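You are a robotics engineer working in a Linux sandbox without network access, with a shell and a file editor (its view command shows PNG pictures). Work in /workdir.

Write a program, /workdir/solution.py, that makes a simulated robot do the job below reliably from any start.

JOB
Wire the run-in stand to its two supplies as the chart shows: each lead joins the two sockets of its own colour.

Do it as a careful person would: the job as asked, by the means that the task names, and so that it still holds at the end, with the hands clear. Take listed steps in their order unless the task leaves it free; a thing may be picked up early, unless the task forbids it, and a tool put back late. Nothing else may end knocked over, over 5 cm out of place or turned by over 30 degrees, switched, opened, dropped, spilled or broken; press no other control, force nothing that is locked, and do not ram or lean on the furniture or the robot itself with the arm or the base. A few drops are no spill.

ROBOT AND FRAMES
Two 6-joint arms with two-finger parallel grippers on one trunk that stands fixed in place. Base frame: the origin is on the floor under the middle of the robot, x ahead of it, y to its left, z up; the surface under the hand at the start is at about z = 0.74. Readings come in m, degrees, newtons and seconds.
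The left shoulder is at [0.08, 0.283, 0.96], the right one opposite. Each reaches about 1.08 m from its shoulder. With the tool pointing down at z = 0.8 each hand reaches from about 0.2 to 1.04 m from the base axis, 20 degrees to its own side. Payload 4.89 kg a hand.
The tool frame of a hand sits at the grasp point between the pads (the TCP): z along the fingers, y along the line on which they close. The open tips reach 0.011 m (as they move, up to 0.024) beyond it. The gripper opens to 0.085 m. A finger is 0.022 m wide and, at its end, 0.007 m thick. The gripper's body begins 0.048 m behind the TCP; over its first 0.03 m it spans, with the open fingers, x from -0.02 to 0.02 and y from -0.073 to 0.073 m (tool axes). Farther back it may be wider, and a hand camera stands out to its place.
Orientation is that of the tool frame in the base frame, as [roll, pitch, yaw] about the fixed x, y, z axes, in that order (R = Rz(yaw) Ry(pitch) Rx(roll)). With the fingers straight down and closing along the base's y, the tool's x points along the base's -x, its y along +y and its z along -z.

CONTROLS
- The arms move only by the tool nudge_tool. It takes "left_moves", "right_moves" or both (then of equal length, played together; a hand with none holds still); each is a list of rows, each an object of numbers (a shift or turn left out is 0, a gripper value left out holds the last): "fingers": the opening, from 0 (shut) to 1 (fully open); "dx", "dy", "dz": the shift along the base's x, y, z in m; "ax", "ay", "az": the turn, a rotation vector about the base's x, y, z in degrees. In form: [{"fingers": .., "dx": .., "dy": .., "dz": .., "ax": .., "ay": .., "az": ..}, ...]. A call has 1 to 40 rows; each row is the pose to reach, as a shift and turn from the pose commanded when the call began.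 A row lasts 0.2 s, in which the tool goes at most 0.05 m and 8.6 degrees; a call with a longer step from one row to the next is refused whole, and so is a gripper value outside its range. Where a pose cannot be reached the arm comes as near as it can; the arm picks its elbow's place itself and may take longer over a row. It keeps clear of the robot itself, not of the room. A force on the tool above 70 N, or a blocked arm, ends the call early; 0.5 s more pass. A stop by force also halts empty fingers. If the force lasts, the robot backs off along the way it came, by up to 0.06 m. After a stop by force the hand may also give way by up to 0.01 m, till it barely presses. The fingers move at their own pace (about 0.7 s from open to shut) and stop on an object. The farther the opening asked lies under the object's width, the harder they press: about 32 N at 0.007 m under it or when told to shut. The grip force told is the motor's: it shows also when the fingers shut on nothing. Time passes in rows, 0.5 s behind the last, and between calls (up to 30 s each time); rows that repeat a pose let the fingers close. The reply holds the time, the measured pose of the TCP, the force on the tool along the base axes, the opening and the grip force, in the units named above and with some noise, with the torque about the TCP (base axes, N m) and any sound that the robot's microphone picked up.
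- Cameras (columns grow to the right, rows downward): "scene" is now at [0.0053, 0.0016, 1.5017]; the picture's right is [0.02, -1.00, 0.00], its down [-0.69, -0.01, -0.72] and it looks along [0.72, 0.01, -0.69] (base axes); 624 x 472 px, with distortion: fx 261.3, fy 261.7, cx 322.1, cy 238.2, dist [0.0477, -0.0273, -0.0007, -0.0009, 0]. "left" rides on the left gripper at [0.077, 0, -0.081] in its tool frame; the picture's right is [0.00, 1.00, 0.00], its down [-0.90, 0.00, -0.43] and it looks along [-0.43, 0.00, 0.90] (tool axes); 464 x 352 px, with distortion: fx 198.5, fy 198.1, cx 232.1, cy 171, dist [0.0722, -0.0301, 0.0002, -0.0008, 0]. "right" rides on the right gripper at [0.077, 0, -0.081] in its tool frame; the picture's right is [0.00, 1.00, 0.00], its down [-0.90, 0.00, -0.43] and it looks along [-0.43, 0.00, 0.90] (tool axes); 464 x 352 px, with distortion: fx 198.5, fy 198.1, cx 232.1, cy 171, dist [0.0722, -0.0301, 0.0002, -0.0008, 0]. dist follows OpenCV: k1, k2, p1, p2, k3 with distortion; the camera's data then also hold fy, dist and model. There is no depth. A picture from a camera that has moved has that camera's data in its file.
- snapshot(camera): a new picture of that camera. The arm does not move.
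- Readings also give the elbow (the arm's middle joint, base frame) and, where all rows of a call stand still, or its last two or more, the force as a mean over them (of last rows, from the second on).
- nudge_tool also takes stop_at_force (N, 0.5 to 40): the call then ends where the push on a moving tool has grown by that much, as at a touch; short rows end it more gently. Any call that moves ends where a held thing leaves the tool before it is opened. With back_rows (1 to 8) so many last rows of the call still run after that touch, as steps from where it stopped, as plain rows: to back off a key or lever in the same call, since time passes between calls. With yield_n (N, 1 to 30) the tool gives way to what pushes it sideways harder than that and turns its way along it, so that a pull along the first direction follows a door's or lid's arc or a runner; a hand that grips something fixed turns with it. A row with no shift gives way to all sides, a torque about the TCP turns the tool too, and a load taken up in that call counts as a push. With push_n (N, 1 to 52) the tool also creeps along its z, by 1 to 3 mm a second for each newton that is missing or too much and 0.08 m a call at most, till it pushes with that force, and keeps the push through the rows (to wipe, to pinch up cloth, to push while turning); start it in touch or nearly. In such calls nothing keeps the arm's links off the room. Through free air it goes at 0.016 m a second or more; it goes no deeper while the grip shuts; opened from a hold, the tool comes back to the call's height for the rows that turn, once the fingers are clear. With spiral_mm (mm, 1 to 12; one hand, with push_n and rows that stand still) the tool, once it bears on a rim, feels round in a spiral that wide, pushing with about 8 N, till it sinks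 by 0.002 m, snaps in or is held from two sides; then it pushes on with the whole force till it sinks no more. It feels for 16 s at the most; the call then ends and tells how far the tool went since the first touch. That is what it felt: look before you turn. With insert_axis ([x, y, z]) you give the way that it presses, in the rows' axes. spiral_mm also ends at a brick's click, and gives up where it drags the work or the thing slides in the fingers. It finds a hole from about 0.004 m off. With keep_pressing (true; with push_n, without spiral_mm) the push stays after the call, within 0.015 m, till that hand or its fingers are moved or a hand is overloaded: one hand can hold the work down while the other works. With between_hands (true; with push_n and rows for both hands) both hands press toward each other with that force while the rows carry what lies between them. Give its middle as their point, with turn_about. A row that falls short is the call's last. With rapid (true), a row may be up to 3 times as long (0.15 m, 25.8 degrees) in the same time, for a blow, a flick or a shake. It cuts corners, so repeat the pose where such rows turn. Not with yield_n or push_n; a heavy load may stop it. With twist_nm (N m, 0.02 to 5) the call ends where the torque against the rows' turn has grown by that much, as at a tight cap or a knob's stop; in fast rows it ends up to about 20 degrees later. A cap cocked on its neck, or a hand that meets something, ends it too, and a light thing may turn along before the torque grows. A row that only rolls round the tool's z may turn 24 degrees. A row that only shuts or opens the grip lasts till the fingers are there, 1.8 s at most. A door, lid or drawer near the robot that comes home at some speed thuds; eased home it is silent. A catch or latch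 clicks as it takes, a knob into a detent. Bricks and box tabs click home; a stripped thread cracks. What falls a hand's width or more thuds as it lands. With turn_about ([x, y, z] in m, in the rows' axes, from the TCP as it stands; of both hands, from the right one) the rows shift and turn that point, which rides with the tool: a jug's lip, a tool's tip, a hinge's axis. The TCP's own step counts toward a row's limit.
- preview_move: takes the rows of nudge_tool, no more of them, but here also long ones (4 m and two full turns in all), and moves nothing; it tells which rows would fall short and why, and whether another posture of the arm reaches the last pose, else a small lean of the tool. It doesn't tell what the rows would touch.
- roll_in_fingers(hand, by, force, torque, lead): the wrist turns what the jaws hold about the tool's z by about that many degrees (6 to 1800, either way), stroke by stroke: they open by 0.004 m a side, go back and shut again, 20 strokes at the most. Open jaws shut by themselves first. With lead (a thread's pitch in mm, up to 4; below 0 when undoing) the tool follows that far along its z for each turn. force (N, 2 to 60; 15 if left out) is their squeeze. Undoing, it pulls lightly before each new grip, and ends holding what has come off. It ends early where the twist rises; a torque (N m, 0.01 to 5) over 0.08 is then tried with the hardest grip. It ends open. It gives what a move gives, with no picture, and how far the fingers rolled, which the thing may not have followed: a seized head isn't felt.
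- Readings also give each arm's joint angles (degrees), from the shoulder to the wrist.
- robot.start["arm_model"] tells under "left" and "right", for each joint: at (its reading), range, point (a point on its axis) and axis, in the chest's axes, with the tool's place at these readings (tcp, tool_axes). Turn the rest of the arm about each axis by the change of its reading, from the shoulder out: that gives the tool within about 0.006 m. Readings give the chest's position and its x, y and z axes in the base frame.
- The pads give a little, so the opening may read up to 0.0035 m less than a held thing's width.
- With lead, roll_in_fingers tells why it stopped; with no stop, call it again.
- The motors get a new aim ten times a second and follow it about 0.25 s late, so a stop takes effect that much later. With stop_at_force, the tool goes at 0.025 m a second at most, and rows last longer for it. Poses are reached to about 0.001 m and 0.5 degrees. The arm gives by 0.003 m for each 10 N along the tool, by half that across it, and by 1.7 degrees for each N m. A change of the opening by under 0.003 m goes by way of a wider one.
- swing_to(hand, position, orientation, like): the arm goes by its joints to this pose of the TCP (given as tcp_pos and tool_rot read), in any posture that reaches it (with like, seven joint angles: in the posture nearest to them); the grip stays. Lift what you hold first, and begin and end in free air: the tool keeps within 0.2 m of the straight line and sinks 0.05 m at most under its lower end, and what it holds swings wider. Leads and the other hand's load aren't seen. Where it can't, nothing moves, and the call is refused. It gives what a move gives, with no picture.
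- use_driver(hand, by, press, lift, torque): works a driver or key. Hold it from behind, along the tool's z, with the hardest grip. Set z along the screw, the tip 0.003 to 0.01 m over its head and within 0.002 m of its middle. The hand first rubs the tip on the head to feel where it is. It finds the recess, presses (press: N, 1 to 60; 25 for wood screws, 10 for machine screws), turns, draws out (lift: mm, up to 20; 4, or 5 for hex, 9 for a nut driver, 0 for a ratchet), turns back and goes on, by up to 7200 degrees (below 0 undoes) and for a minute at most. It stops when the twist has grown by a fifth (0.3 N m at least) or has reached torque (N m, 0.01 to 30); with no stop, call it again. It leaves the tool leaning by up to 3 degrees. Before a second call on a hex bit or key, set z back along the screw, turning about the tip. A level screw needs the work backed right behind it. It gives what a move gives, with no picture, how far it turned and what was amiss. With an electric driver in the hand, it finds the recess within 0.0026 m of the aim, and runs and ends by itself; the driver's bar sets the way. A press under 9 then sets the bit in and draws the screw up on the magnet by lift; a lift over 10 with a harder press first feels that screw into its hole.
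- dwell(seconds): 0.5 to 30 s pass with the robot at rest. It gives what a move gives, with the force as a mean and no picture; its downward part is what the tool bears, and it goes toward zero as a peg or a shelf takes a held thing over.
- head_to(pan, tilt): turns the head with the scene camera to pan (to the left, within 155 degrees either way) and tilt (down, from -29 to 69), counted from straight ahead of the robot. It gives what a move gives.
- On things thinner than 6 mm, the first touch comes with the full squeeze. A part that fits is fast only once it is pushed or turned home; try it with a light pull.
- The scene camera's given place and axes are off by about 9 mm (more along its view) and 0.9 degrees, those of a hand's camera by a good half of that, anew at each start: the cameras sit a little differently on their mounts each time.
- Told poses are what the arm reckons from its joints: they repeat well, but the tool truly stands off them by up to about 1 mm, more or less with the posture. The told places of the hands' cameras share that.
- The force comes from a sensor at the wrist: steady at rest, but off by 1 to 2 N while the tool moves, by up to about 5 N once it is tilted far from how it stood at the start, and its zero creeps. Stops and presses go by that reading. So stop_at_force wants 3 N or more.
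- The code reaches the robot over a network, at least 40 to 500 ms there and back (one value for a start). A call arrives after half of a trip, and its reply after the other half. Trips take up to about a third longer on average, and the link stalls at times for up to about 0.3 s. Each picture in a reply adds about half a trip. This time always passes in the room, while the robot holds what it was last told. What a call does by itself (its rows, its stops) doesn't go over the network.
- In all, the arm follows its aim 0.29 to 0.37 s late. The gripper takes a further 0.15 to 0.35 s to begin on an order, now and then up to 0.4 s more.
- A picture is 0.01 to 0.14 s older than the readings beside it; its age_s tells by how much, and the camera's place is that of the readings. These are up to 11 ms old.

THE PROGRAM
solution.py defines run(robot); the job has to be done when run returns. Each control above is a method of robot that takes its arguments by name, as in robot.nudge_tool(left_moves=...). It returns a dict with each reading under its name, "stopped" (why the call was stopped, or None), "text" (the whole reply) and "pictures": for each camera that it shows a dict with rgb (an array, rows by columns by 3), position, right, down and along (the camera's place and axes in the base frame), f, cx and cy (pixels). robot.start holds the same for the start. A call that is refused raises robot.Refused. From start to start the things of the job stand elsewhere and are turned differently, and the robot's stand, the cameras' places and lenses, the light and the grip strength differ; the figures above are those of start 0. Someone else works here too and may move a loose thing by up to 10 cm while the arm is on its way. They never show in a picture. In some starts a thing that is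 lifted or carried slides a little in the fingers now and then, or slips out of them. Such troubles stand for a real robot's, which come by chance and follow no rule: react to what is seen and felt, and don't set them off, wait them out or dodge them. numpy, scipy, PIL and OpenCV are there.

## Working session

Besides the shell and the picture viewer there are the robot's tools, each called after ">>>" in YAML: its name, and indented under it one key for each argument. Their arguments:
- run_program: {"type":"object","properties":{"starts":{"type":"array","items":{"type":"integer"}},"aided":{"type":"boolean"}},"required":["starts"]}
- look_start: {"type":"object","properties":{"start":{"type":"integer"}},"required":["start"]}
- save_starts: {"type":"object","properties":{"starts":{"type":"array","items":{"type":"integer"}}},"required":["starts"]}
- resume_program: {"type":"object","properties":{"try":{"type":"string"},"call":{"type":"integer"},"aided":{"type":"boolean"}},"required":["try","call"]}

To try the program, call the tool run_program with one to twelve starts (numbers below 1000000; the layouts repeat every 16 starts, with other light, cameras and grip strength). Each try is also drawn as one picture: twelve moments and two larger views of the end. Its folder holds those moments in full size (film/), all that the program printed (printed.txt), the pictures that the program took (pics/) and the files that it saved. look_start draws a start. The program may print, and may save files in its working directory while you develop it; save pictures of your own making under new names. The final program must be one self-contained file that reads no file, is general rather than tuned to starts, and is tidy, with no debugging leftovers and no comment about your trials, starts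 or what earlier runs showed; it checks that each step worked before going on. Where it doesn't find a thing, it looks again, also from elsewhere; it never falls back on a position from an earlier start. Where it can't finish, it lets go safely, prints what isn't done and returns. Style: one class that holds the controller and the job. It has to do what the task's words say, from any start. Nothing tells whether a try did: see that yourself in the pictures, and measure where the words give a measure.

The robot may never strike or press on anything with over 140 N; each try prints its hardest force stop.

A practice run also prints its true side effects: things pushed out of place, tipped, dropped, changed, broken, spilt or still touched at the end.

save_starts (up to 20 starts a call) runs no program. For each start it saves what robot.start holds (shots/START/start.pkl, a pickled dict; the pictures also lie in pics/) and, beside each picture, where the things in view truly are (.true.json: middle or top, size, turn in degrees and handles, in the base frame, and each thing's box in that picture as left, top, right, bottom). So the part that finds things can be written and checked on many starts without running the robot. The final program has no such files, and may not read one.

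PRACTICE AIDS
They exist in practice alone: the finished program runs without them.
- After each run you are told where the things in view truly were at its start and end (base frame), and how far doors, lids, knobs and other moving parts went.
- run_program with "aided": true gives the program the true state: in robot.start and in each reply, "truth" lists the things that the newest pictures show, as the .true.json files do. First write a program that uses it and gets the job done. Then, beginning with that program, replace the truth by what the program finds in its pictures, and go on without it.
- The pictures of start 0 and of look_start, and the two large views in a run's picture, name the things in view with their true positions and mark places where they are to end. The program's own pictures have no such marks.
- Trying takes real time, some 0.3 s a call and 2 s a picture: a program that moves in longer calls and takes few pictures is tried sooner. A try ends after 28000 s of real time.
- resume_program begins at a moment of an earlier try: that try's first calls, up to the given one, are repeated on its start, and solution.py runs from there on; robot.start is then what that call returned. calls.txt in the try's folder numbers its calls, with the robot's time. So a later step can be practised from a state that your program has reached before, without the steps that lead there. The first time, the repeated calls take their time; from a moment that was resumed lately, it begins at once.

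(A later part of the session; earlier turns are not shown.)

```bash
cd /workdir && cat src/30_leads.py src/35_tangle.py
```

```text
    # ---------------------------------------------------------------- seeing the leads

    @staticmethod
    def finger_parts(gap):
        """Corner points of the gripper's convex parts in the tool's axes."""
        tip = FINGER_TIP - 0.0133 * (gap / 0.085) ** 3
        inner = gap / 2
        slabs = [[(0.011, inner, inner + 0.007, tip), (0.011, inner, inner + 0.007, tip - 0.0375)],
                 [(0.0075, inner + 0.006, inner + 0.011, tip - 0.004), (0.0085, inner + 0.006, inner + 0.015, tip - 0.012),
                  (0.0135, inner + 0.002, inner + 0.02, tip - 0.036)],
                 [(0.0195, inner + 0.002, inner + 0.016, tip - 0.038), (0.0195, 0.008, 0.03, -0.08),
                  (0.0135, inner, inner + 0.03, tip - 0.04), (0.0135, 0.03, 0.055 + 0.2 * gap, -0.05)]]
        parts = [np.array([(sx * x, sy * y, z) for x, *ys, z in slab for y in ys for sx in (-1, 1)])
                 for slab in slabs for sy in (-1, 1)]
        return parts + [np.array([(x, y, z) for x in (-0.02, 0.02) for y in (-0.03, 0.03) for z in (-0.05, -0.08)])]

    def box_corners(self, box, hand):
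        ahead, left, _ = self.axes(box.yaw)
        foot = np.r_[box.place[:2], self.table[hand]]
        return np.array([foot + a * ahead + b * left + c * UP for a in (0, BOX_DEPTH)
                         for b in (-box.half, box.half) for c in (0, BOX_HEIGHT)])

    def silhouette(self, view, parts, margin=0):
        """Mask of the pixels that these convex parts of the room cover."""
        mask = np.zeros(view.rgb.shape[:2], np.uint8)
        for points in parts:
            between = (points[:, None] + points[None]).reshape(-1, 3) / 2
            hull = cv2.convexHull(np.round(self.project(view, between)).astype(np.int32))
            cv2.fillConvexPoly(mask, hull, 1)
        return cv2.dilate(mask, np.ones((2 * margin + 1,) * 2, np.uint8)) > 0

    def paint(self, view):
        """Adds to a view how strongly each pixel has each lead's colour, and which pixels hand and boxes hide."""
        place, turn = view.tool
        hand = self.silhouette(view, [place + part @ turn.T for part in self.finger_parts(view.gap)], 1)
        view.boxes = self.silhouette(view, [self.box_corners(b, view.hand) for b in self.boxes.values()], 1)
        view.hidden = hand | view.boxes
        rgb = cv2.GaussianBlur(view.rgb, (0, 0), 0.6)
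        tint = rgb / np.maximum(rgb[..., 1:2], 1)
        matlike = ~view.hidden & (np.abs(tint - MAT_TINT).max(2) < 0.13) & (tint[..., ::2].max(2) < 0.92)
        mat = np.median(rgb[matlike if matlike.sum() > 500 else ~hand], 0)
        view.ratio = ratio = rgb / mat
        bright = ratio.mean(2)
        chroma = (ratio - bright[..., None]) / (bright[..., None] + 0.08)
        matlike = ~view.hidden & (np.linalg.norm(chroma, axis=2) < 0.07) & (bright < 1.45)
        level = np.maximum((cv2.GaussianBlur(bright * matlike, (0, 0), 9) + 0.01)
                           / (cv2.GaussianBlur(matlike.astype(np.float32), (0, 0), 9) + 0.01), 0.6)
        names = [name for name in COLOURS if name != "white"]
        hues = np.array([np.array(COLOURS[name]) / np.mean(COLOURS[name]) - 1 for name in names])
        sizes = np.linalg.norm(hues, axis=1)
        along = chroma @ (hues / sizes[:, None]).T
        nearest = along.argmax(2)
        view.colours = {}
        for k, name in enumerate(names):
            part = np.clip(np.where(nearest == k, along[..., k] / sizes[k], 0), 0, 1)
            view.colours[name] = (part / (part + (1 - part) * np.mean(COLOURS[name]))).astype(np.float32)
        pale = np.clip((0.33 - np.linalg.norm(chroma, axis=2)) / 0.1, 0, 1)
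        white = pale * np.clip((np.minimum(ratio[..., 0], ratio[..., 2]) / level - 1.05) / 0.65, 0, 1)
        for name in names:
            view.colours[name] *= 1 - white
        view.colours["white"] = white.astype(np.float32)
        view.likeness = dict(zip(names, np.moveaxis(along, 2, 0)), white=white)
        dull = (bright < 0.68) & (self.others(view, None) < 0.45)
        view.fingers = hand & (cv2.dilate(dull.astype(np.uint8), np.ones((3, 3), np.uint8)) > 0)
        view.hidden = view.fingers | view.boxes
        lit = np.clip((ratio.max(2) / level - 0.85) / 0.25, 0, 1)
        view.thin = {name: cv2.morphologyEx(layer, cv2.MORPH_TOPHAT, np.ones((25, 25), np.uint8))
                     * (lit if COLOURS[name][0] > 1.5 else 1) for name, layer in view.colours.items()}
        return view

    @staticmethod
    def others(view, colour):
        return np.max([layer for name, layer in view.colours.items() if name != colour], 0)

    def plug_points(self, place, yaw, pitch, shape):
        """Corners of one eight-sided part of a plug."""
        angles = (np.arange(8) + 0.5) * np.pi / 4
        corners = [(s, r * np.cos(a) / np.cos(np.pi / 8), r * np.sin(a) / np.cos(np.pi / 8))
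                   for s, r in shape for a in angles]
        return place + np.array(corners) @ self.axes(yaw, pitch)

    def outside(self, view, pixels, pose, shapes):
        """How far these pixels lie outside the picture of a plug's parts; pose is place, heading and rise."""
        nearest = np.inf
        for shape in shapes:
            corners = self.project(view, self.plug_points(pose[:3], pose[3], pose[4], shape))
            hull = corners[cv2.convexHull(corners.astype(np.float32), returnPoints=False).ravel()]
            edges = np.roll(hull, -1, 0) - hull
            normals = edges[:, ::-1] * (1, -1) / np.maximum(np.linalg.norm(edges, axis=1, keepdims=True), 1e-9)
            nearest = np.minimum(nearest, (pixels @ normals.T - (hull * normals).sum(1)).max(1))
        return nearest

    def plug_patch(self, view, colour, pose, hidden):
        """The usable pixels round a plug, and how much of its colour they have."""
        middle = pose[:3] - 0.018 * self.axes(pose[3], pose[4])[0]
        scale = view.focus[0] / max((middle - view.eye) @ view.frame[:, 2], 0.03)
        reach = int(0.045 * scale) + 4
        u, v = np.round(self.project(view, middle)).astype(int)
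        height, width = hidden.shape
        rows, cols = np.meshgrid(np.arange(max(v - reach, 0), min(v + reach, height)),
                                 np.arange(max(u - reach, 0), min(u + reach, width)), indexing="ij")
        rows, cols = rows.ravel(), cols.ravel()
        pixels = np.c_[cols, rows].astype(float)
        if not len(pixels):
            return None
        distance = self.outside(view, pixels, pose, (BODY, SLEEVE))
        own = view.colours[colour][rows, cols]
        usable = (distance < 0.003 * scale + 1.5) & ~hidden[rows, cols]
        usable &= ndimage.maximum_filter(self.others(view, colour) * (view.colours[colour] < 0.2), 3)[rows, cols] < 0.45
        core = distance < -0.8
        if (usable & core).sum() < 12:
            return None
        full = max(np.percentile(own[usable & core], 50), 0.5)
        return SimpleNamespace(view=view, pixels=pixels[usable], own=np.clip(own[usable] / full, 0, 1),
                               seen=(usable & core).sum() / core.sum())

    def patch_misses(self, patch, pose):
        distance = self.outside(patch.view, patch.pixels, pose, (BODY, SLEEVE, TAIL))
        return 0.5 - 0.5 * np.tanh(distance / 1.1) - patch.own

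    def fit_plug(self, views, colour, pose, loose=1.0):
        """Fits a plug that lies on or near the table to its outlines in these views."""
        rest = self.table[views[0].hand] + PLUG_RADIUS
        for _ in range(2):
            patches = [p for p in (self.plug_patch(v, colour, pose, v.hidden) for v in views) if p]
            if not patches:
                return None

            def misses(x):
                return np.concatenate([self.patch_misses(p, x) for p in patches]
                                      + [[(x[2] - rest) / (0.002 * loose), x[4] / (6 * loose)]])

            pose = self.solve(misses, pose, np.array([1e-4, 1e-4, 1e-4, 0.3, 0.3]))
        misfit = max(np.sum(self.patch_misses(p, pose) ** 2) / max(np.sum(p.own), 1) for p in patches)
        return SimpleNamespace(colour=colour, pose=pose, place=pose[:3], yaw=(pose[3] + 180) % 360 - 180, pitch=pose[4],
                               misfit=misfit, seen=patches[-1].seen if patches[-1].view is views[-1] else 0.0)

    @staticmethod
    def solve(misses, start, steps):
        """Damped least squares by finite differences of the given steps."""
        x, now = np.array(start, float), misses(start)
        for _ in range(10):
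            slopes = np.stack([misses(x + step) - now for step in np.diag(steps)], 1)
            normal = slopes.T @ slopes
            move = -np.linalg.solve(normal + 1e-4 * np.eye(len(x)) * (1 + normal), slopes.T @ now)
            move /= max(np.abs(move).max() / 25, 1)
            x = x + move * steps
            now = misses(x)
            if np.abs(move).max() < 0.5:
                break
        return x

    def find_plugs(self, view, colour):
        """The plugs of this colour that lie on the table in a view, best first."""
        rest = self.table[view.hand] + PLUG_RADIUS
        own = np.clip(view.colours[colour] / 0.75, 0, 1) * ~view.hidden
        own_or_covered = np.maximum(own, 0.5 * ((self.others(view, colour) > 0.4) | view.hidden))
        xs, ys = np.meshgrid(np.arange(-0.3, 0.3, 0.0015), np.arange(-0.36, 0.36, 0.0015), indexing="ij")
        grid = np.stack([xs + view.eye[0], ys + view.eye[1], np.full_like(xs, rest)], -1)
        thick = ndimage.gaussian_filter(self.sample(view, own, grid), 2.6)
        peaks = grid[(thick == ndimage.maximum_filter(thick, 7)) & (thick > 0.5)]
        inside = [(s, t) for s in np.arange(-0.021, 0, 0.003) for t in (-0.004, 0, 0.004)]
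        inside += [(s, 0) for s in np.arange(-0.042, -0.022, 0.002)]
        beside = [(s, t) for s in np.arange(-0.021, 0, 0.006) for t in (-0.0105, 0.0105)]
        beside += [(s, t) for s in (-0.036, -0.04) for t in (-0.0065, 0.0065)]
        beside += [(s, t) for s in (0.007, 0.01, 0.013) for t in (-0.002, 0, 0.002)]
        yaws = np.arange(-180, 180, 10)
        frames = np.array([self.axes(yaw)[:2] for yaw in yaws])
        fronts = np.array([(s, t) for s in (0.006, 0.009, 0.012, 0.015, 0.018) for t in (-0.002, 0, 0.002)])
        plugs = []
        for peak in peaks:
            places = peak + np.einsum("fk,ykd->yfd", fronts, frames)
            score = sum(sign * self.sample(view, own_or_covered,
                                           places[:, :, None] + np.einsum("pk,ykd->ypd", points, frames)[:, None], 0.5).mean(2)
                        for sign, points in ((1, inside), (-1, beside)))
            i, k = np.unravel_index(score.argmax(), score.shape)
            if score[i, k] > 0.4 and all(np.linalg.norm(p.place - places[i, k]) > 0.006 for p in plugs):
                plug = self.fit_plug([view], colour, np.r_[places[i, k], yaws[i], 0.0], loose=0.1)
                if plug and plug.misfit < 0.3 and plug.seen > 0.35:
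                    plugs.append(plug)
        best = []
        for plug in sorted(plugs, key=lambda p: p.misfit / p.seen):
            if all(np.linalg.norm(self.middle(plug) - self.middle(other)) > 0.011 for other in best):
                best.append(plug)
        return best

    def middle(self, plug):
        return plug.place - 0.012 * self.axes(plug.yaw, plug.pitch)[0]


    # ---------------------------------------------------------------- judging what lies on what

    def patch_of_table(self, hand, place, yaw, along, across, height=CABLE_RADIUS):
        """A level grid of points, laid out from a place by a heading."""
        offsets = np.stack(np.meshgrid(along, across, indexing="ij"), -1)
        return np.r_[place[:2], self.table[hand] + height] + offsets @ self.axes(yaw)[:2]

    def glance(self, views, points, kind="thin"):
        """How strongly these points show each colour, each taken from the nearest view that has it in sight."""
        seen = {colour: np.zeros(points.shape[:-1], np.float32) for colour in COLOURS}
        nearest = np.full(points.shape[:-1], np.inf)
        for view in views:
            distance = np.linalg.norm(points - view.eye, axis=-1)
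            shown = (distance < nearest) & (self.sample(view, view.hidden.astype(np.float32), points, 1.0) < 0.01)
            nearest[shown] = distance[shown]
            layers = self.sample(view, np.dstack([getattr(view, kind)[colour] for colour in COLOURS]), points[shown])
            for colour, layer in zip(COLOURS, layers.T):
                seen[colour][shown] = layer
        return seen

    @staticmethod
    def apart(mask):
        """Each cell's distance from a mask on the table's grid."""
        return cv2.distanceTransform(np.uint8(~mask), cv2.DIST_L2, 5) * CELL

    def ground(self, views):
        """The leads on the table before the boxes, as seen from above: rows run towards the boxes."""
        hand = views[0].hand
        points = self.patch_of_table(hand, self.bench.place, self.bench.yaw, np.arange(-0.5, 0.1, CELL),
                                     np.arange(-0.7, 0.59, CELL))
        seen = self.glance(views, points)
        masks = {}
        for colour, layer in seen.items():
            clear = self.apart(np.max([other for name, other in seen.items() if name != colour], 0) > 0.3) > 0.003
            marks, count = ndimage.label(layer > 0.22, np.ones((3, 3)))
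            mask = (ndimage.sum((layer > 0.35) & clear, marks, np.arange(count + 1)) > 8)[marks] & (marks > 0)
            marks = ndimage.label(self.apart(mask) < 0.025)[0]
            masks[colour] = mask & (marks == np.argmax(np.bincount(marks[mask], minlength=1)))
        return SimpleNamespace(hand=hand, views=views, points=points, masks=masks,
                               likeness=self.glance(views, points, "likeness"))

    def lying_on(self, ground, colour):
        """The leads that cross over this one: they cut its picture in two."""
        own, likeness = ground.masks[colour], ground.likeness
        apart = self.apart(own)
        above = set()
        for name, mask in ground.masks.items():
            if name != colour and np.any(mask & (apart < 0.006)):
                pieces = ndimage.label(own | ((apart < 0.008) & (likeness[colour] > np.maximum(likeness[name], 0.1))),
                                       np.ones((3, 3)))[0]
                beside = sum(self.apart(own & (pieces == k)) < 0.013 for k in np.unique(pieces[own]))
                if np.any(mask & (beside > 1)):
                    above.add(name)
        return above

    @staticmethod
    def along_lead(points, starts):
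        """How far each point of a lead is from the nearest of these places, going along the cable."""
        gaps = cdist(points, points)
        links = np.maximum(np.where(gaps < 0.012, gaps, 0), minimum_spanning_tree(gaps).toarray())
        return dijkstra(links, directed=False, indices=cdist(starts, points).argmin(1), min_only=True)

    def box_room(self, hand, place, turn, but=None):
        """The least room between the boxes and the opened gripper or its camera in this pose."""
        camera = CAMERA + 0.025 * np.array([(x, y, z) for x in (-1, 1) for y in (-1, 1) for z in (-1, 1)])
        parts = [(p[:, None] * share + p[None] * (1 - share)).reshape(-1, 3)
                 for p in self.finger_parts(STRADDLE) + [camera] for share in (0.5, 0.25)]
        points = place + np.concatenate(parts) @ turn.T
        rooms = []
        for name, box in self.boxes.items():
            if name != but:
                ahead, left, _ = ((points - box.place) @ self.axes(box.yaw).T).T
                rooms.append(np.max([-ahead, ahead - BOX_DEPTH, np.abs(left) - box.half,
                                     points[:, 2] - self.table[hand] - BOX_HEIGHT], 0).min())
        return min(rooms)

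    def hindrance(self, view, plug):
        """What keeps the fingers from taking this plug, or None; the view has to be from above it."""
        if abs(plug.yaw) > 150 or abs(plug.yaw - self.bearing(view.hand, plug.place)) > 155:
            return "points away"
        if self.box_room(view.hand, *self.hold_pose(plug.place, plug.yaw)) < 0.004:
            return "too near a box"
        along, across = np.arange(-0.046, 0.0155, 0.001), np.arange(-0.032, 0.0325, 0.001)
        s, t = np.meshgrid(along, np.abs(across), indexing="ij")
        seen = self.glance([view], self.patch_of_table(view.hand, plug.place, plug.yaw, along, across, 0.008))
        foreign = np.max([layer for colour, layer in seen.items() if colour != plug.colour], 0) > 0.45
        if np.sum(foreign & (t < 0.004) & (s > -0.024) & (s < -0.003)) > 10:
            return "under a cable"
        beside = (np.max(list(seen.values()), 0) > 0.45) & (t > 0.0085)
        if np.any(ndimage.binary_opening(beside, self.disc(4)) & (t < 0.02) & (s > -0.031) & (s < -0.002)):
            return "beside a plug"
        room = np.where(s < 0, (s > -0.036) & (t < 0.024), (s < 0.012) & (t < 0.01))
        for colour in {socket.colour for socket in self.sockets if socket.wired}:
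            aside = t > np.where(s < 0, 0.011, 0.007)
            if np.sum((seen[colour] > 0.35) & room & aside) > 12:
                return "by a wired cable"
        return None

    @staticmethod
    def disc(radius):
        return np.hypot(*np.mgrid[-radius:radius + 1, -radius:radius + 1]) <= radius

    def cable_headings(self, views, colour, places):
        """The cable's heading at those of these places where the fingers can take it and nothing else; elsewhere NaN."""
        yaws = np.arange(-90, 90, 10)
        frames = np.array([self.axes(yaw)[:2] for yaw in yaws])
        line = [(s, 0) for s in np.arange(-0.009, 0.0091, 0.003)]
        area = np.array([(s, t) for s in np.arange(-0.014, 0.0141, 0.004) for t in np.arange(-0.018, 0.0181, 0.002)])
        on, around = (self.glance(views, places[:, None, None] + np.einsum("pk,ykd->ypd", offsets, frames))
                      for offsets in (line, area))
        foreign = np.max([layer for name, layer in around.items() if name != colour], 0).max(2)
        under_tips = around[colour][:, :, (np.abs(area[:, 1]) > 0.007) & (np.abs(area[:, 0]) < 0.012)].max(2)
        score = np.where((foreign < 0.35) & (under_tips < 0.3), on[colour].mean(2), 0)
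        return np.where(score.max(1) > 0.38, yaws[score.argmax(1)], np.nan)
```

```bash
cd /workdir && cat src/40_job.py
```

```text
    # ---------------------------------------------------------------- looking about

    def spot(self, hand, ahead, outward, up=0.0):
        """A place counted from the foot of the stand's face, outward to this hand's side."""
        foot = np.r_[self.bench.place[:2], self.table[hand]]
        return foot + np.array([ahead, outward * SIDE[hand], up]) @ self.axes(self.bench.yaw)

    def located(self, hand, places):
        """How far ahead of the stand's face these places are, and how far outward."""
        ahead, left, _ = self.axes(self.bench.yaw)
        return (places - self.bench.place) @ ahead, (places - self.bench.place) @ left * SIDE[hand]

    def over(self, hand, place, turn, gap=None):
        """Goes to a pose by way of a height that clears the boxes."""
        here, now = self.pose(hand)
        safe = self.table[hand] + 0.145
        return self.travel(hand, (np.r_[here[:2], max(here[2], safe)], now), (np.r_[place[:2], max(place[2], safe)], turn),
                           (place, turn), gap=gap)

    def take_over(self, hand):
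        """Puts the working hand aside, unless it is this one."""
        if self.working not in (hand, None):
            self.over(self.working, np.array([0.5, 0.45 * SIDE[self.working], 1.1]), self.attitude(0, 0))
        self.working = hand

    def look_down(self, hand, spot, height, tilt=-8):
        """A picture from above a spot on the table, or from as near to it as the arm gets."""
        turn = self.attitude(self.bench.yaw, tilt)
        place = np.r_[spot[:2], self.table[hand] + height] - turn @ CAMERA
        place -= self.overreach(hand, place, turn) * self.axes(self.bearing(hand, place))[0]
        self.over(hand, place, turn, STRADDLE)
        return self.paint(self.look(hand))

    def scan(self, hand):
        """Pictures of this hand's half of the table."""
        return self.ground([self.look_down(hand, self.spot(hand, ahead, outward), 0.3)
                            for ahead, outward in ((-0.14, 0.1), (-0.33, 0.1), (-0.33, 0.38), (-0.14, 0.38))])

    def loose_plugs(self, views, colour):
        """The plugs of a colour that lie about, without those that sit in sockets."""
        wired = [s for s in self.sockets if s.colour == colour and s.wired]
        plugs = []
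        for view in views:
            seated = [self.project(view, s.place - 0.012 * self.axes(s.yaw)[0]) for s in wired]
            for plug in self.find_plugs(view, colour):
                if plug.misfit < 0.15 and all(np.linalg.norm(self.project(view, self.middle(plug)) - at) > 8 for at in seated):
                    plug.view = view
                    plugs.append(plug)
        best = []
        for plug in sorted(plugs, key=lambda p: p.misfit / p.seen):
            if all(np.linalg.norm(self.middle(plug) - self.middle(other)) > 0.011 for other in best):
                best.append(plug)
        return best[:2 - len(wired)]

    def plug_offset(self, view, colour, place, yaw, ways, hidden):
        """How far along these ways from a place a level plug shows; None if it doesn't show."""
        def pose(offset):
            return np.r_[place + offset @ ways, yaw, 0]

        offset = np.zeros(len(ways))
        for _ in range(3):
            patch = self.plug_patch(view, colour, pose(offset), hidden)
            if not patch:
                return None
            offset = self.solve(lambda x: self.patch_misses(patch, pose(x)), offset, np.full(len(ways), 1e-4))
        return offset @ ways if patch.own.sum() > 20 else None

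    def sticks_out(self, view, socket):
        """How far the plug in a socket is short of home; None if no plug shows there."""
        ahead = self.axes(socket.yaw)[:1]
        ring = self.silhouette(view, [socket.place + self.circles(socket.yaw, [RING_RADIUS], 16)[0]], 1)
        offset = self.plug_offset(view, socket.colour, socket.place, socket.yaw, ahead, view.fingers | ring)
        return None if offset is None else -offset @ ahead[0]

    def inspect(self, hand):
        """Looks at the boxes' faces: whether they have moved, and whether the plugs still sit home."""
        view = self.look_down(hand, self.spot(hand, -0.1, 0.15), 0.25, 15)
        for name in (hand, "stand"):
            self.follow_box(view, name)
        for socket in self.sockets:
            if socket.hand == hand and socket.wired:
                self.sticks_out(view, socket)

    # ---------------------------------------------------------------- handling a plug

    def hold_pose(self, place, yaw, roll=0.0):
        """The tool's pose when it holds a plug that has this place and heading, rolled about the plug's axis."""
        axes = self.axes(yaw)
        spin = self.spin(axes[0], roll)
        return place + spin @ (HOLD @ axes), spin @ self.attitude(yaw, TILT)

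    def roll_for(self, socket):
        """The least roll that keeps the gripper off the neighbouring box and the socket within reach."""
        def cost(roll):
            pose = self.hold_pose(socket.place, socket.yaw, roll)
            return (abs(roll) + 5000 * max(0.012 - self.box_room(socket.hand, *pose, but=socket.box), 0)
                    + 2000 * self.overreach(socket.hand, *pose))

        return min(range(-30, 31, 5), key=cost)

    def grip_plug(self, hand):
        self.shift(hand, np.zeros(3), gap=0.0)
        return self.holds_plug(hand)

    def holds_plug(self, hand):
        return 0.0105 < self.now[hand + "_finger_gap"] < 0.0135

    def let_go(self, hand):
        self.shift(hand, np.zeros(3), gap=STRADDLE)
        place, turn = self.pose(hand)
        self.travel(hand, (place - 0.035 * turn[:, 2], turn), step=0.015)

    def pick(self, hand, plug):
        """Takes a plug by its body; gives it as last seen, or None."""
        top = self.look_down(hand, self.middle(plug), 0.24)
        plug = min(self.loose_plugs([top], plug.colour), key=lambda p: np.linalg.norm(p.place - plug.place), default=None)
        if not plug or self.hindrance(top, plug):
            return None
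        place, turn = self.hold_pose(plug.place, plug.yaw)
        self.over(hand, place + 0.065 * UP, turn, STRADDLE)
        near = self.paint(self.look(hand))
        plug = self.fit_plug([top, near], plug.colour, plug.pose)
        if not plug or plug.misfit > 0.2 or plug.seen < 0.5:
            return None
        place, turn = self.hold_pose(np.r_[plug.place[:2], self.table[hand] + PLUG_RADIUS], plug.yaw)
        if self.travel(hand, (place + 0.016 * UP, turn), step=0.02):
            self.shift(hand, place - self.pose(hand)[0], step=0.004, stop_at_force=5)
            if self.pose(hand)[0][2] < place[2] + 0.003 and self.grip_plug(hand):
                return plug
        self.let_go(hand)
        return None

    def carry(self, hand, plug, socket, roll):
        """Lifts the plug clear and brings it before and above the socket."""
        place, turn = self.pose(hand)
        goal, goal_turn = self.hold_pose(socket.place - 0.045 * self.axes(socket.yaw)[0], socket.yaw, roll)
        start = place - 0.012 * self.axes(plug.yaw)[0] + 0.005 * UP
        top = self.table[hand] + CARRY_HEIGHT + HOLD[2]
        way = [(start, turn), (np.r_[start[:2], top], turn)]
        ahead = self.axes(self.bench.yaw)[0]
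        limit = min(s.place @ ahead for s in self.sockets if s.hand == hand) - 0.075
        for corner, corner_turn in ((start, turn), (goal, goal_turn)):
            way.append((np.r_[(corner - max(corner @ ahead - limit, 0) * ahead)[:2], top], corner_turn))
        return self.travel(hand, *way, (np.r_[goal[:2], top], goal_turn), step=0.02) and self.holds_plug(hand)

    def held_offset(self, hand, socket, roll):
        """How the held plug is shifted from its intended place in the fingers; None if it isn't seen."""
        view = self.paint(self.look(hand))
        place, turn = view.tool
        front = place - self.hold_pose(np.zeros(3), socket.yaw, roll)[0]
        ways = np.array([self.axes(socket.yaw)[0], turn[:, 1]])
        return self.plug_offset(view, socket.colour, front, socket.yaw, ways, view.hidden)

    def push_home(self, hand, home, turn, ahead):
        """Pushes the held plug straight ahead; tells whether it snapped in."""
        for _ in range(2):
            here = self.pose(hand)[0]
            self.travel(hand, (here + ((home - here) @ ahead + 0.009) * ahead, turn), step=0.002, stop_at_force=22)
            if "snap" in self.now["text"]:
                return True
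        return False

    def insert(self, hand, socket, roll):
        """Puts the held plug into a socket, feeling for the hole if the straight way fails."""
        offset = self.held_offset(hand, socket, roll)
        if offset is None:
            return False
        ahead, left, _ = self.axes(socket.yaw)
        home, turn = self.hold_pose(socket.place - offset + max(offset @ ahead, 0) * ahead, socket.yaw, roll)
        back = (0.018 + max(offset @ ahead, 0)) * ahead
        self.travel(hand, (home - back, turn), step=0.012)
        aside = self.find_hole(self.look(hand), socket)
        if aside is None and not socket.doubted:
            socket.doubted = True
        else:
            if abs(aside or 0) > 0.0015:
                home = home + aside * left
                self.travel(hand, (home - back, turn))
            if self.push_home(hand, home, turn, ahead):
                return True
            self.travel(hand, (home - back, turn), step=0.005)
            self.look(hand)
            if self.holds_plug(hand):
                self.shift(hand, 0.012 * ahead, step=0.002, stop_at_force=4)
                self.nudge(hand, np.zeros((3, 6)), push_n=16, spiral_mm=5, insert_axis=ahead.tolist())
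                if "snap" in self.now["text"] or self.push_home(hand, home, turn, ahead):
                    return True
        self.travel(hand, (home - 0.035 * ahead, turn), step=0.005)
        return False

    def put_back(self, hand, plug):
        """Lays the held plug down where it was taken."""
        place, turn = self.hold_pose(plug.place, plug.yaw)
        here, now = self.pose(hand)
        top = self.table[hand] + CARRY_HEIGHT + HOLD[2]
        away = np.r_[here[:2], top] - 0.03 * self.axes(self.bench.yaw)[0]
        self.travel(hand, (away, now), (np.r_[place[:2], top], turn), (place + 0.012 * UP, turn), step=0.02)
        self.shift(hand, -0.012 * UP, step=0.004, stop_at_force=4)

    def plug_in(self, hand, plug, socket):
        plug = self.pick(hand, plug)
        if not plug:
            self.balked.add(socket.colour)
            return False
        roll = self.roll_for(socket)
        socket.wired = bool(self.carry(hand, plug, socket, roll) and self.insert(hand, socket, roll))
        if not socket.wired and self.now[hand + "_finger_gap"] > 0.002:
            self.put_back(hand, plug)
        self.let_go(hand)
        return socket.wired

    # ---------------------------------------------------------------- handling a cable

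    def grip_cable(self, hand, colour, place, yaw):
        """Takes a cable near this place, on the table or where it juts out over the edge."""
        turn = self.attitude(yaw, 0)
        self.over(hand, place + 0.085 * UP, turn, 0.016)
        view = self.paint(self.look(hand))
        steps = np.arange(-0.01, 0.0101, 0.001)
        places = self.patch_of_table(hand, place, yaw, steps[::4], steps).reshape(-1, 3)
        places = places[~np.isnan(self.cable_headings([view], colour, places))]
        if not len(places):
            return False
        self.travel(hand, (places.mean(0) + (FINGER_TIP + 0.006) * UP, turn), step=0.02)
        if not self.shift(hand, -0.022 * UP, step=0.002, stop_at_force=3):
            self.shift(hand, 0.0005 * UP)
        self.shift(hand, np.zeros(3), gap=0.0)
        self.look(hand)
        if 0.0012 < self.now[hand + "_finger_gap"] < 0.0045:
            return True
        self.let_go(hand)
        return False

    def lay_down(self, hand, hang, end, yaw, turn, lean):
        """Lifts the held cable till its plugs hang free, and trails them onto the table so that they point this way."""
        here, now = self.pose(hand)
        ahead, left, _ = self.axes(yaw)
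        level = self.table[hand] + FINGER_TIP
        top = level + hang + 0.05
        inward = self.axes(self.bench.yaw)[0] * max(-0.29 - self.located(hand, here)[0], 0)
        way = [(np.r_[(here + inward)[:2], top], now), (np.r_[end[:2], top], self.spin(left, -0.5 * lean) @ turn)]
        for reach, height, share in ((1.3, 1.12, 0.5), (0.9, 0.94, 0.5), (0.57, 0.69, 0.7), (0.29, 0.41, 1), (0, 0.12, 1)):
            place = end + reach * min(hang, LOOP_LENGTH) * ahead
            way.append((np.r_[place[:2], level + height * hang], self.spin(left, -share * lean) @ turn))
        done = self.travel(hand, way[0], step=0.015) and self.travel(hand, *way[1:], step=0.02)
        self.look(hand)
        self.let_go(hand)
        return done

    def free_lane(self, ground, colour):
        """How far out, beside the supply, a lead can be laid clear of the others."""
        hand = ground.hand
        taken = np.any([mask for name, mask in ground.masks.items() if name != colour], 0)
        ahead, outward = self.located(hand, ground.points[taken])
        weights = np.where(ahead > -0.2, 1, 0.1) * CELL ** 2
        edge = self.located(hand, self.boxes[hand].place)[1] + self.boxes[hand].half
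        lanes = np.arange(edge + 0.09, 0.511 if hand == "left" else 0.6, 0.01)
        return min(lanes, default=0.51, key=lambda lane: lane + 500 * weights[np.abs(outward - lane) < 0.06].sum())

    def holds_on(self, ground, lead):
        """A lead's points, their distance along it from its loose plugs, and the cable's heading where it can be taken."""
        own = ground.points[ground.masks[lead.colour]][::3]
        heads = [self.middle(plug) for plug in lead.plugs]
        if not heads:
            seated = [s.place for s in self.sockets if s.colour == lead.colour and s.wired]
            heads = [own[self.along_lead(own, seated).argmax()] if seated else own[-1]]
        return own, np.mean(heads, 0), self.along_lead(own, heads), self.cable_headings(ground.views, lead.colour, own)

    def lay_aside(self, ground, lead):
        """Draws a lead out by its loop and lays it down beside the supply, plugs ahead."""
        hand = ground.hand
        own, head, far, yaws = self.holds_on(ground, lead)
        off = np.abs(far - min(far.max(), LOOP_LENGTH))
        k = np.argmin(off + np.isnan(yaws))
        if np.isnan(yaws[k]) or not self.grip_cable(hand, lead.colour, own[k], yaws[k]):
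            return False
        here, turn = self.pose(hand)
        x, y, _ = head - own[off.argmin()]
        heading = np.degrees(np.arctan2(y, x))
        draw = np.clip(self.located(hand, here)[0] + 0.33, 0, 0.1)
        drawn = np.r_[(here - draw * self.axes(heading)[0])[:2], self.table[hand] + FINGER_TIP + 0.03]
        self.travel(hand, (drawn, turn), step=0.015)
        square = self.spin(UP, np.clip(self.bench.yaw - heading, -60, 60)) @ turn
        end = self.spot(hand, -0.3, self.free_lane(ground, lead.colour))
        return self.lay_down(hand, LOOP_LENGTH + off[k], end, self.bench.yaw, square, 45)

    def tow(self, ground, lead):
        """Moves the loose end of a half-wired lead to a clear place within the cable's length."""
        hand = ground.hand
        seated = next(s.place for s in self.sockets if s.colour == lead.colour and s.wired)
        own, head, far, yaws = self.holds_on(ground, lead)
        tether = self.along_lead(own, [seated])
        fit = ~np.isnan(yaws) & (far > 0.05) & (tether > 0.18)
        k = np.argmin(far + ~fit)
        if not fit[k]:
            return False
        hang = far[k] + 0.025
        x, y, _ = (head - own[k]) @ self.axes(yaws[k]).T
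        heading = yaws[k] + 180 * (x < 0)
        others = ground.points[np.any([mask for name, mask in ground.masks.items() if name != lead.colour], 0)][::5]

        def cost(ahead, outward, swing):
            end = self.spot(hand, ahead, outward)
            plug = end + (hang - 0.025) * self.axes(self.bench.yaw + swing * SIDE[hand])[0]
            room = np.linalg.norm((others - plug)[:, :2], axis=1).min(initial=0.07)
            strain = max(np.linalg.norm(end - seated) - tether[k] + 0.06, 0)
            astray = max(self.located(hand, plug)[0] + 0.12, 0) + max(self.located(hand, plug)[1] - 0.52, 0)
            return 10 * (strain + astray) - room - 0.1 * np.linalg.norm(end - seated)

        outwards = self.located(hand, seated)[1] + np.arange(0, 0.26, 0.025)
        ahead, outward, swing = min(((a, o, s) for a in np.arange(-0.3, -0.14, 0.025) for o in outwards for s in (30, 60, 90)),
                                    key=lambda choice: cost(*choice))
        yaw = self.bench.yaw + swing * SIDE[hand]
        by = (yaw - heading + 180) % 360 - 180
        grip = min((yaws[k] - 180, yaws[k], yaws[k] + 180), key=lambda g: max(abs(g), abs(g + by)))
        if not self.grip_cable(hand, lead.colour, own[k], grip):
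            return False
        return self.lay_down(hand, hang, self.spot(hand, ahead, outward), yaw, self.attitude(grip + by, 0), 0)

    # ---------------------------------------------------------------- the job

    def open_sockets(self, colour):
        return [s for s in self.sockets if s.colour == colour and not s.wired]

    def first_move(self, free, plugs, sockets):
        """The cost, plug and socket of the best beginning: a short way, on which the cable stays off the other plug."""
        def cost(plug, socket):
            total = np.linalg.norm(socket.place - plug.place)
            for other in plugs:
                if other is not plug:
                    ahead, left, _ = self.axes(plug.yaw)
                    bend = socket.place - 0.08 * self.axes(socket.yaw)[0]
                    path = np.r_[np.linspace(socket.place, bend, 10), np.linspace(bend, plug.place - 0.17 * ahead, 30)]
                    nearest = min((path - self.middle(other))[:, :2], key=np.linalg.norm)
                    room = np.linalg.norm(nearest) * np.sign(nearest @ left[:2] * ((plug.place - other.place) @ left))
                    total += 20 * max(0.04 - room, 0)
            return total

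        return min(((cost(plug, socket), plug, socket) for plug in free for socket in sockets), key=lambda move: move[0])

    def rate(self, ground, colour):
        """How a lead lies, the first move if it can be wired as it lies, and how good a next choice it is."""
        sockets = self.open_sockets(colour)
        plugs = self.loose_plugs(ground.views, colour)
        free = [plug for plug in plugs if not self.hindrance(plug.view, plug)]
        above = self.lying_on(ground, colour) if len(sockets) == 2 and self.laid[colour] < 2 else set()
        move = self.first_move(free, plugs, sockets) if free and not above and colour not in self.balked else None
        if move and len(sockets) == 2 and not self.laid[colour] and (len(free) < 2 or move[0] > 0.33):
            move = None
        loose = {name for name in above if len(self.open_sockets(name)) == 2}
        outward = max((self.located(ground.hand, plug.place)[1] for plug in plugs), default=0)
        cost = 100 * len(sockets) + 3 * len(loose) + (not move) - 0.1 * outward
        return SimpleNamespace(colour=colour, plugs=plugs, free=len(free), above=above, loose=loose, move=move, cost=cost)

    def advance(self, ground, lead):
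        """Wires a lead if it lies well; else brings it to lie well."""
        hand, colour = ground.hand, lead.colour
        self.tries[colour] += 1
        self.balked.discard(colour)
        if lead.move:
            _, plug, socket = lead.move
            if self.plug_in(hand, plug, socket):
                for other in lead.plugs:
                    if other is not plug:
                        self.plug_in(hand, other, self.open_sockets(colour)[0])
                        self.balked.discard(colour)
        elif not ground.masks[colour].any():
            return
        elif len(self.open_sockets(colour)) == 2:
            self.laid[colour] += self.lay_aside(ground, lead)
        else:
            self.tow(ground, lead)

    def wire_all(self):
        """Works lead by lead, the uppermost first, till each hand has looked and found nothing left to do."""
        hand, waited, unchecked = self.working, False, set(SIDE)
        while unchecked:
            other = "left" if hand == "right" else "right"
            self.take_over(hand)
            self.inspect(hand)
            colours = {s.colour for s in self.sockets
                       if s.hand == hand and not s.wired and self.tries[s.colour] < TRIES_PER_LEAD}
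            if not colours:
                unchecked.discard(hand)
                hand, waited = other, True
                continue
            ground = self.scan(hand)
            lead = min((self.rate(ground, colour) for colour in sorted(colours)), key=lambda lead: lead.cost)
            if lead.loose - colours and not waited:
                hand, waited = other, True
                continue
            self.advance(ground, lead)
            waited, unchecked = False, set(SIDE)

    def run(self):
        self.working = "right"
        for hand in SIDE:
            self.take_over(hand)
            self.survey(hand)
        self.bench = SimpleNamespace(place=self.boxes["stand"].place, yaw=self.boxes["stand"].yaw)
        self.wire_all()
        self.take_over(None)
```

```bash
cd /workdir && cat src/dev.py src/devrun.py src/traced.txt; cat tr.sh sh.py tmp/v.py off.py; ls runs | tail -12
```

```text
import pickle, time, sys, functools
np.set_printoptions(precision=4, suppress=True, linewidth=200)
def brief(o):
    if isinstance(o,(list,tuple)): return '['+' '.join(brief(x) for x in o)+']'
    if isinstance(o,SimpleNamespace):
        if hasattr(o,'rgb'): return 'view'
        return '<'+' '.join(f'{k}={brief(v)}' for k,v in vars(o).items() if k not in ('views','pose','hand','view','pitch','wired'))+'>'
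    if isinstance(o,float): return f'{o:.4g}'
    if isinstance(o,np.ndarray) and o.size>12: return 'arr'
    return str(o).replace('\n','')
class Counter:
    def __init__(s,robot): s._r=robot; s.n=0; s.start=robot.start; s.Refused=robot.Refused
    def __getattr__(s,k):
        f=getattr(s._r,k)
        def g(*a,**kw):
            s.n+=1; return f(*a,**kw)
        return g
class Dev(Patcher):
    def __init__(self, robot):
        super().__init__(Counter(robot)); self.log=[]; self.t0=time.time(); self.tr=open('trace.txt','w'); self.states={}
    def say(self,*a): print(*a,file=self.tr,flush=True)
    def who(self):
        f=sys._getframe(2)
        while f.f_code.co_name in ('nudge','travel','shift','look','who','traced','<lambda>'): f=f.f_back
        return f.f_code.co_name
    def nudge(self, hand, steps, gap=None, **o):
        ok=super().nudge(hand, steps, gap, **o); r=self.now
        extra=[l[:110] for l in r['text'].split('\n') if not l.startswith(('left_','right_','chest','head','clock','left joints','right joints'))]
        self.say(f'  #{self.robot.n}',self.who(),hand[0],r['clock'],r[hand+'_tcp_pos'],r[hand+'_tool_rot'],'F',self.force(hand).round(1),'gap',r[hand+'_finger_gap'],*extra)
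        return ok
    def look(self, hand):
        v=super().look(hand)
        d=dict(vars(v)); d['rgb']=v.rgb.astype(np.uint8); d['tag']=f'{self.who()} #{self.robot.n}'; d['cam']=hand; d['call']=self.robot.n
        d['wired']=[s.wired for s in self.sockets]
        self.say(f'  #{self.robot.n} pic {len(self.log)}',self.who())
        self.log.append(0); d['sockets']=self.sockets
        with open('log.pkl','ab') as f: pickle.dump(d,f)
        pickle.dump({k:getattr(self,k) for k in ('mount','table','boxes','sockets','bench') if hasattr(self,k)},open('state.pkl','wb'))
        return v
    def adjust(self, hand, rows):
        out=super().adjust(hand, rows); self.say('adjust',hand,brief(out),[[len(g) for g in r] for r in rows]); return out
    def save(self):
        pickle.dump({k:getattr(self,k) for k in ('mount','table','boxes','sockets','bench') if hasattr(self,k)},open('state.pkl','wb'))
        print('real',round(time.time()-self.t0),'cpu',round(time.process_time()),'sim',self.now['clock'],'wired',sum(bool(s.wired) for s in self.sockets))
def trace(name):
    f=getattr(Patcher,name)
    def traced(self,*a,**k):
        out=f(self,*a,**k); self.say(name,brief([x for x in a if isinstance(x,(str,int,float))]),'->',brief(out)); return out
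    setattr(Dev,name,traced)
for n in TRACED:
    if hasattr(Patcher,n): trace(n)
def run(robot):
    j=Dev(robot)
    try: j.run()
    finally: j.save()
survey pick carry held_offset insert rate hindrance grip_cable free_lane lay_aside lay_down tow plug_in roll_for sticks_out find_hole box_move reseat
#!/bin/bash
# tr.sh RUN : short trace
grep -v -E ' pic |loose_plugs|look_down|survey|park|adjust' runs/$1/trace.txt | sed -E 's/stopped in row ([0-9]+) \([a-z ]+\): the force on the tool changed[^h]*h as was asked; the commanded pose now ?l?/STOP\1/; s/ +/ /g; s/colour=//g; s/place=//g' | cut -c1-${2:-220}
# sh.py RUN tagregex cols scale crop [slice]
import sys,re,cv2,numpy as np
from off import read
from mont import mont
L=read('runs/'+sys.argv[1])
cols=int(sys.argv[3]);sc=float(sys.argv[4]);crop=eval(sys.argv[5]) if len(sys.argv)>5 else None
sel=[(i,p) for i,p in enumerate(L) if re.search(sys.argv[2],p['tag'])]
if len(sys.argv)>6:
    a,b=eval(sys.argv[6]); sel=[(i,p) for i,p in sel if a<=p['call']<=b]
ims=[]
for i,p in sel:
    im=p['rgb'][::-1,::-1,::-1]
    if crop: im=im[crop[1]:crop[3],crop[0]:crop[2]]
    im=cv2.resize(im.copy(),None,fx=sc,fy=sc,interpolation=cv2.INTER_CUBIC)
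    cv2.putText(im,f"{i} {p['tag']}",(4,14),0,0.5,(0,255,255),1);ims.append(im)
mont(ims,'tmp/a.png',cols,1.0)
# ortho views: v.py "[(run,[calls])]" cols ; nearest look_down at or after each call
import sys;sys.path.insert(0,'/workdir');sys.path.insert(0,'/workdir/tmp')
from off import *
from mont import mont
ims=[];cell=float(sys.argv[3]) if len(sys.argv)>3 else 0.0016
for run,calls in eval(sys.argv[1]):
    j,V=load('runs/'+run)
    for c in calls:
        n=1
        if isinstance(c,tuple): c,n=c
        P=[v for v in V if v.tag.startswith('look_down') and v.call>=c][:n]
        if not P: continue
        h=P[0].hand;sg=S.SIDE[h]
        ys=np.arange(0.62,-0.1,-cell) if sg>0 else np.arange(0.1,-0.62,-cell)
        pts=j.patch_of_table(h,j.bench.place,j.bench.yaw,np.arange(0.06,-0.45,-cell),ys)
        im=np.zeros(pts.shape,np.uint8);near=np.full(pts.shape[:2],9.)
        for v in P:
            j.paint(v);d=np.linalg.norm(pts-v.eye,axis=-1)+j.sample(v,v.fingers.astype(np.float32),pts,5.0)
            m=(d<near)&(d<3);near[m]=d[m];im[m]=j.sample(v,v.rgb,pts[m]).astype(np.uint8)[...,::-1]
        cv2.putText(im,f'{run[4:]} #{P[0].call}',(4,14),0,0.5,(0,255,255),1);ims.append(im)
mont(ims,'tmp/a.png',int(sys.argv[2]),1.0)
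import sys,pickle,glob,json,types,numpy as np,cv2
from types import SimpleNamespace as NS
np.set_printoptions(precision=4,suppress=True,linewidth=200)
def build(extra=''):
    return ''.join(open(f).read() for f in sorted(glob.glob('/workdir/src/[0-9]*.py')))+extra
S=types.ModuleType('S');exec(compile(build(),'all','exec'),S.__dict__)
def read(run):
    out=[]
    with open(run+'/log.pkl','rb') as f:
        while True:
            try: d=pickle.load(f)
            except (EOFError,pickle.UnpicklingError): return out
            out+=d if isinstance(d,list) else [d]
def load(run,state=None):
    j=S.Patcher(NS(start={}))
    for k,v in pickle.load(open((state or run)+'/state.pkl','rb')).items(): setattr(j,k,v)
    for n,b in j.boxes.items():
        if not hasattr(b,'colours'):
            b.colours=dict(left='yellow red green blue',right='orange white purple',stand='red yellow blue green white orange purple')[n].split();b.spacing=(b.half-0.024)*2/(len(b.colours)-1)
    V=[]
    if j.bench is None: j.bench=j.boxes['stand']
    for d in read(run):
        v=NS(**d);v.rgb=v.rgb.astype(np.float32);j.mounted(v,j.mount[v.hand]);V.append(v)
    return j,V
PAL=dict(red=(0,0,255),orange=(0,140,255),yellow=(0,255,255),green=(0,255,0),blue=(255,80,0),purple=(255,0,200),white=(255,255,255))
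def seg(v):
    im=sum(np.clip(v.colours[c],0,1)[...,None]*np.array(PAL[c]) for c in PAL)
    im=np.clip(im,0,255);im[v.hidden]=im[v.hidden]*0.5+50
    return im.astype(np.uint8)
def draw(j,v,plugs,sc=2,base=None):
    im=cv2.resize(v.rgb[:,:,::-1].astype(np.uint8) if base is None else base,None,fx=sc,fy=sc,interpolation=cv2.INTER_CUBIC)
    for p in plugs:
        for sh in (S.BODY,S.SLEEVE,S.PIN):
            c=j.project(v,j.plug_points(p.place,p.yaw,p.pitch,sh))
            cv2.polylines(im,[cv2.convexHull(np.round(((c+.5)*sc-.5)*16).astype(np.int32))],True,(0,0,0),1,cv2.LINE_AA,4)
    return im[::-1,::-1].copy()
011_start10
011_start2
011_start3
011_start7
012_start18
012_start19
012_start21
012_start23
012_start26
012_start29
012_start30
012_start41
```

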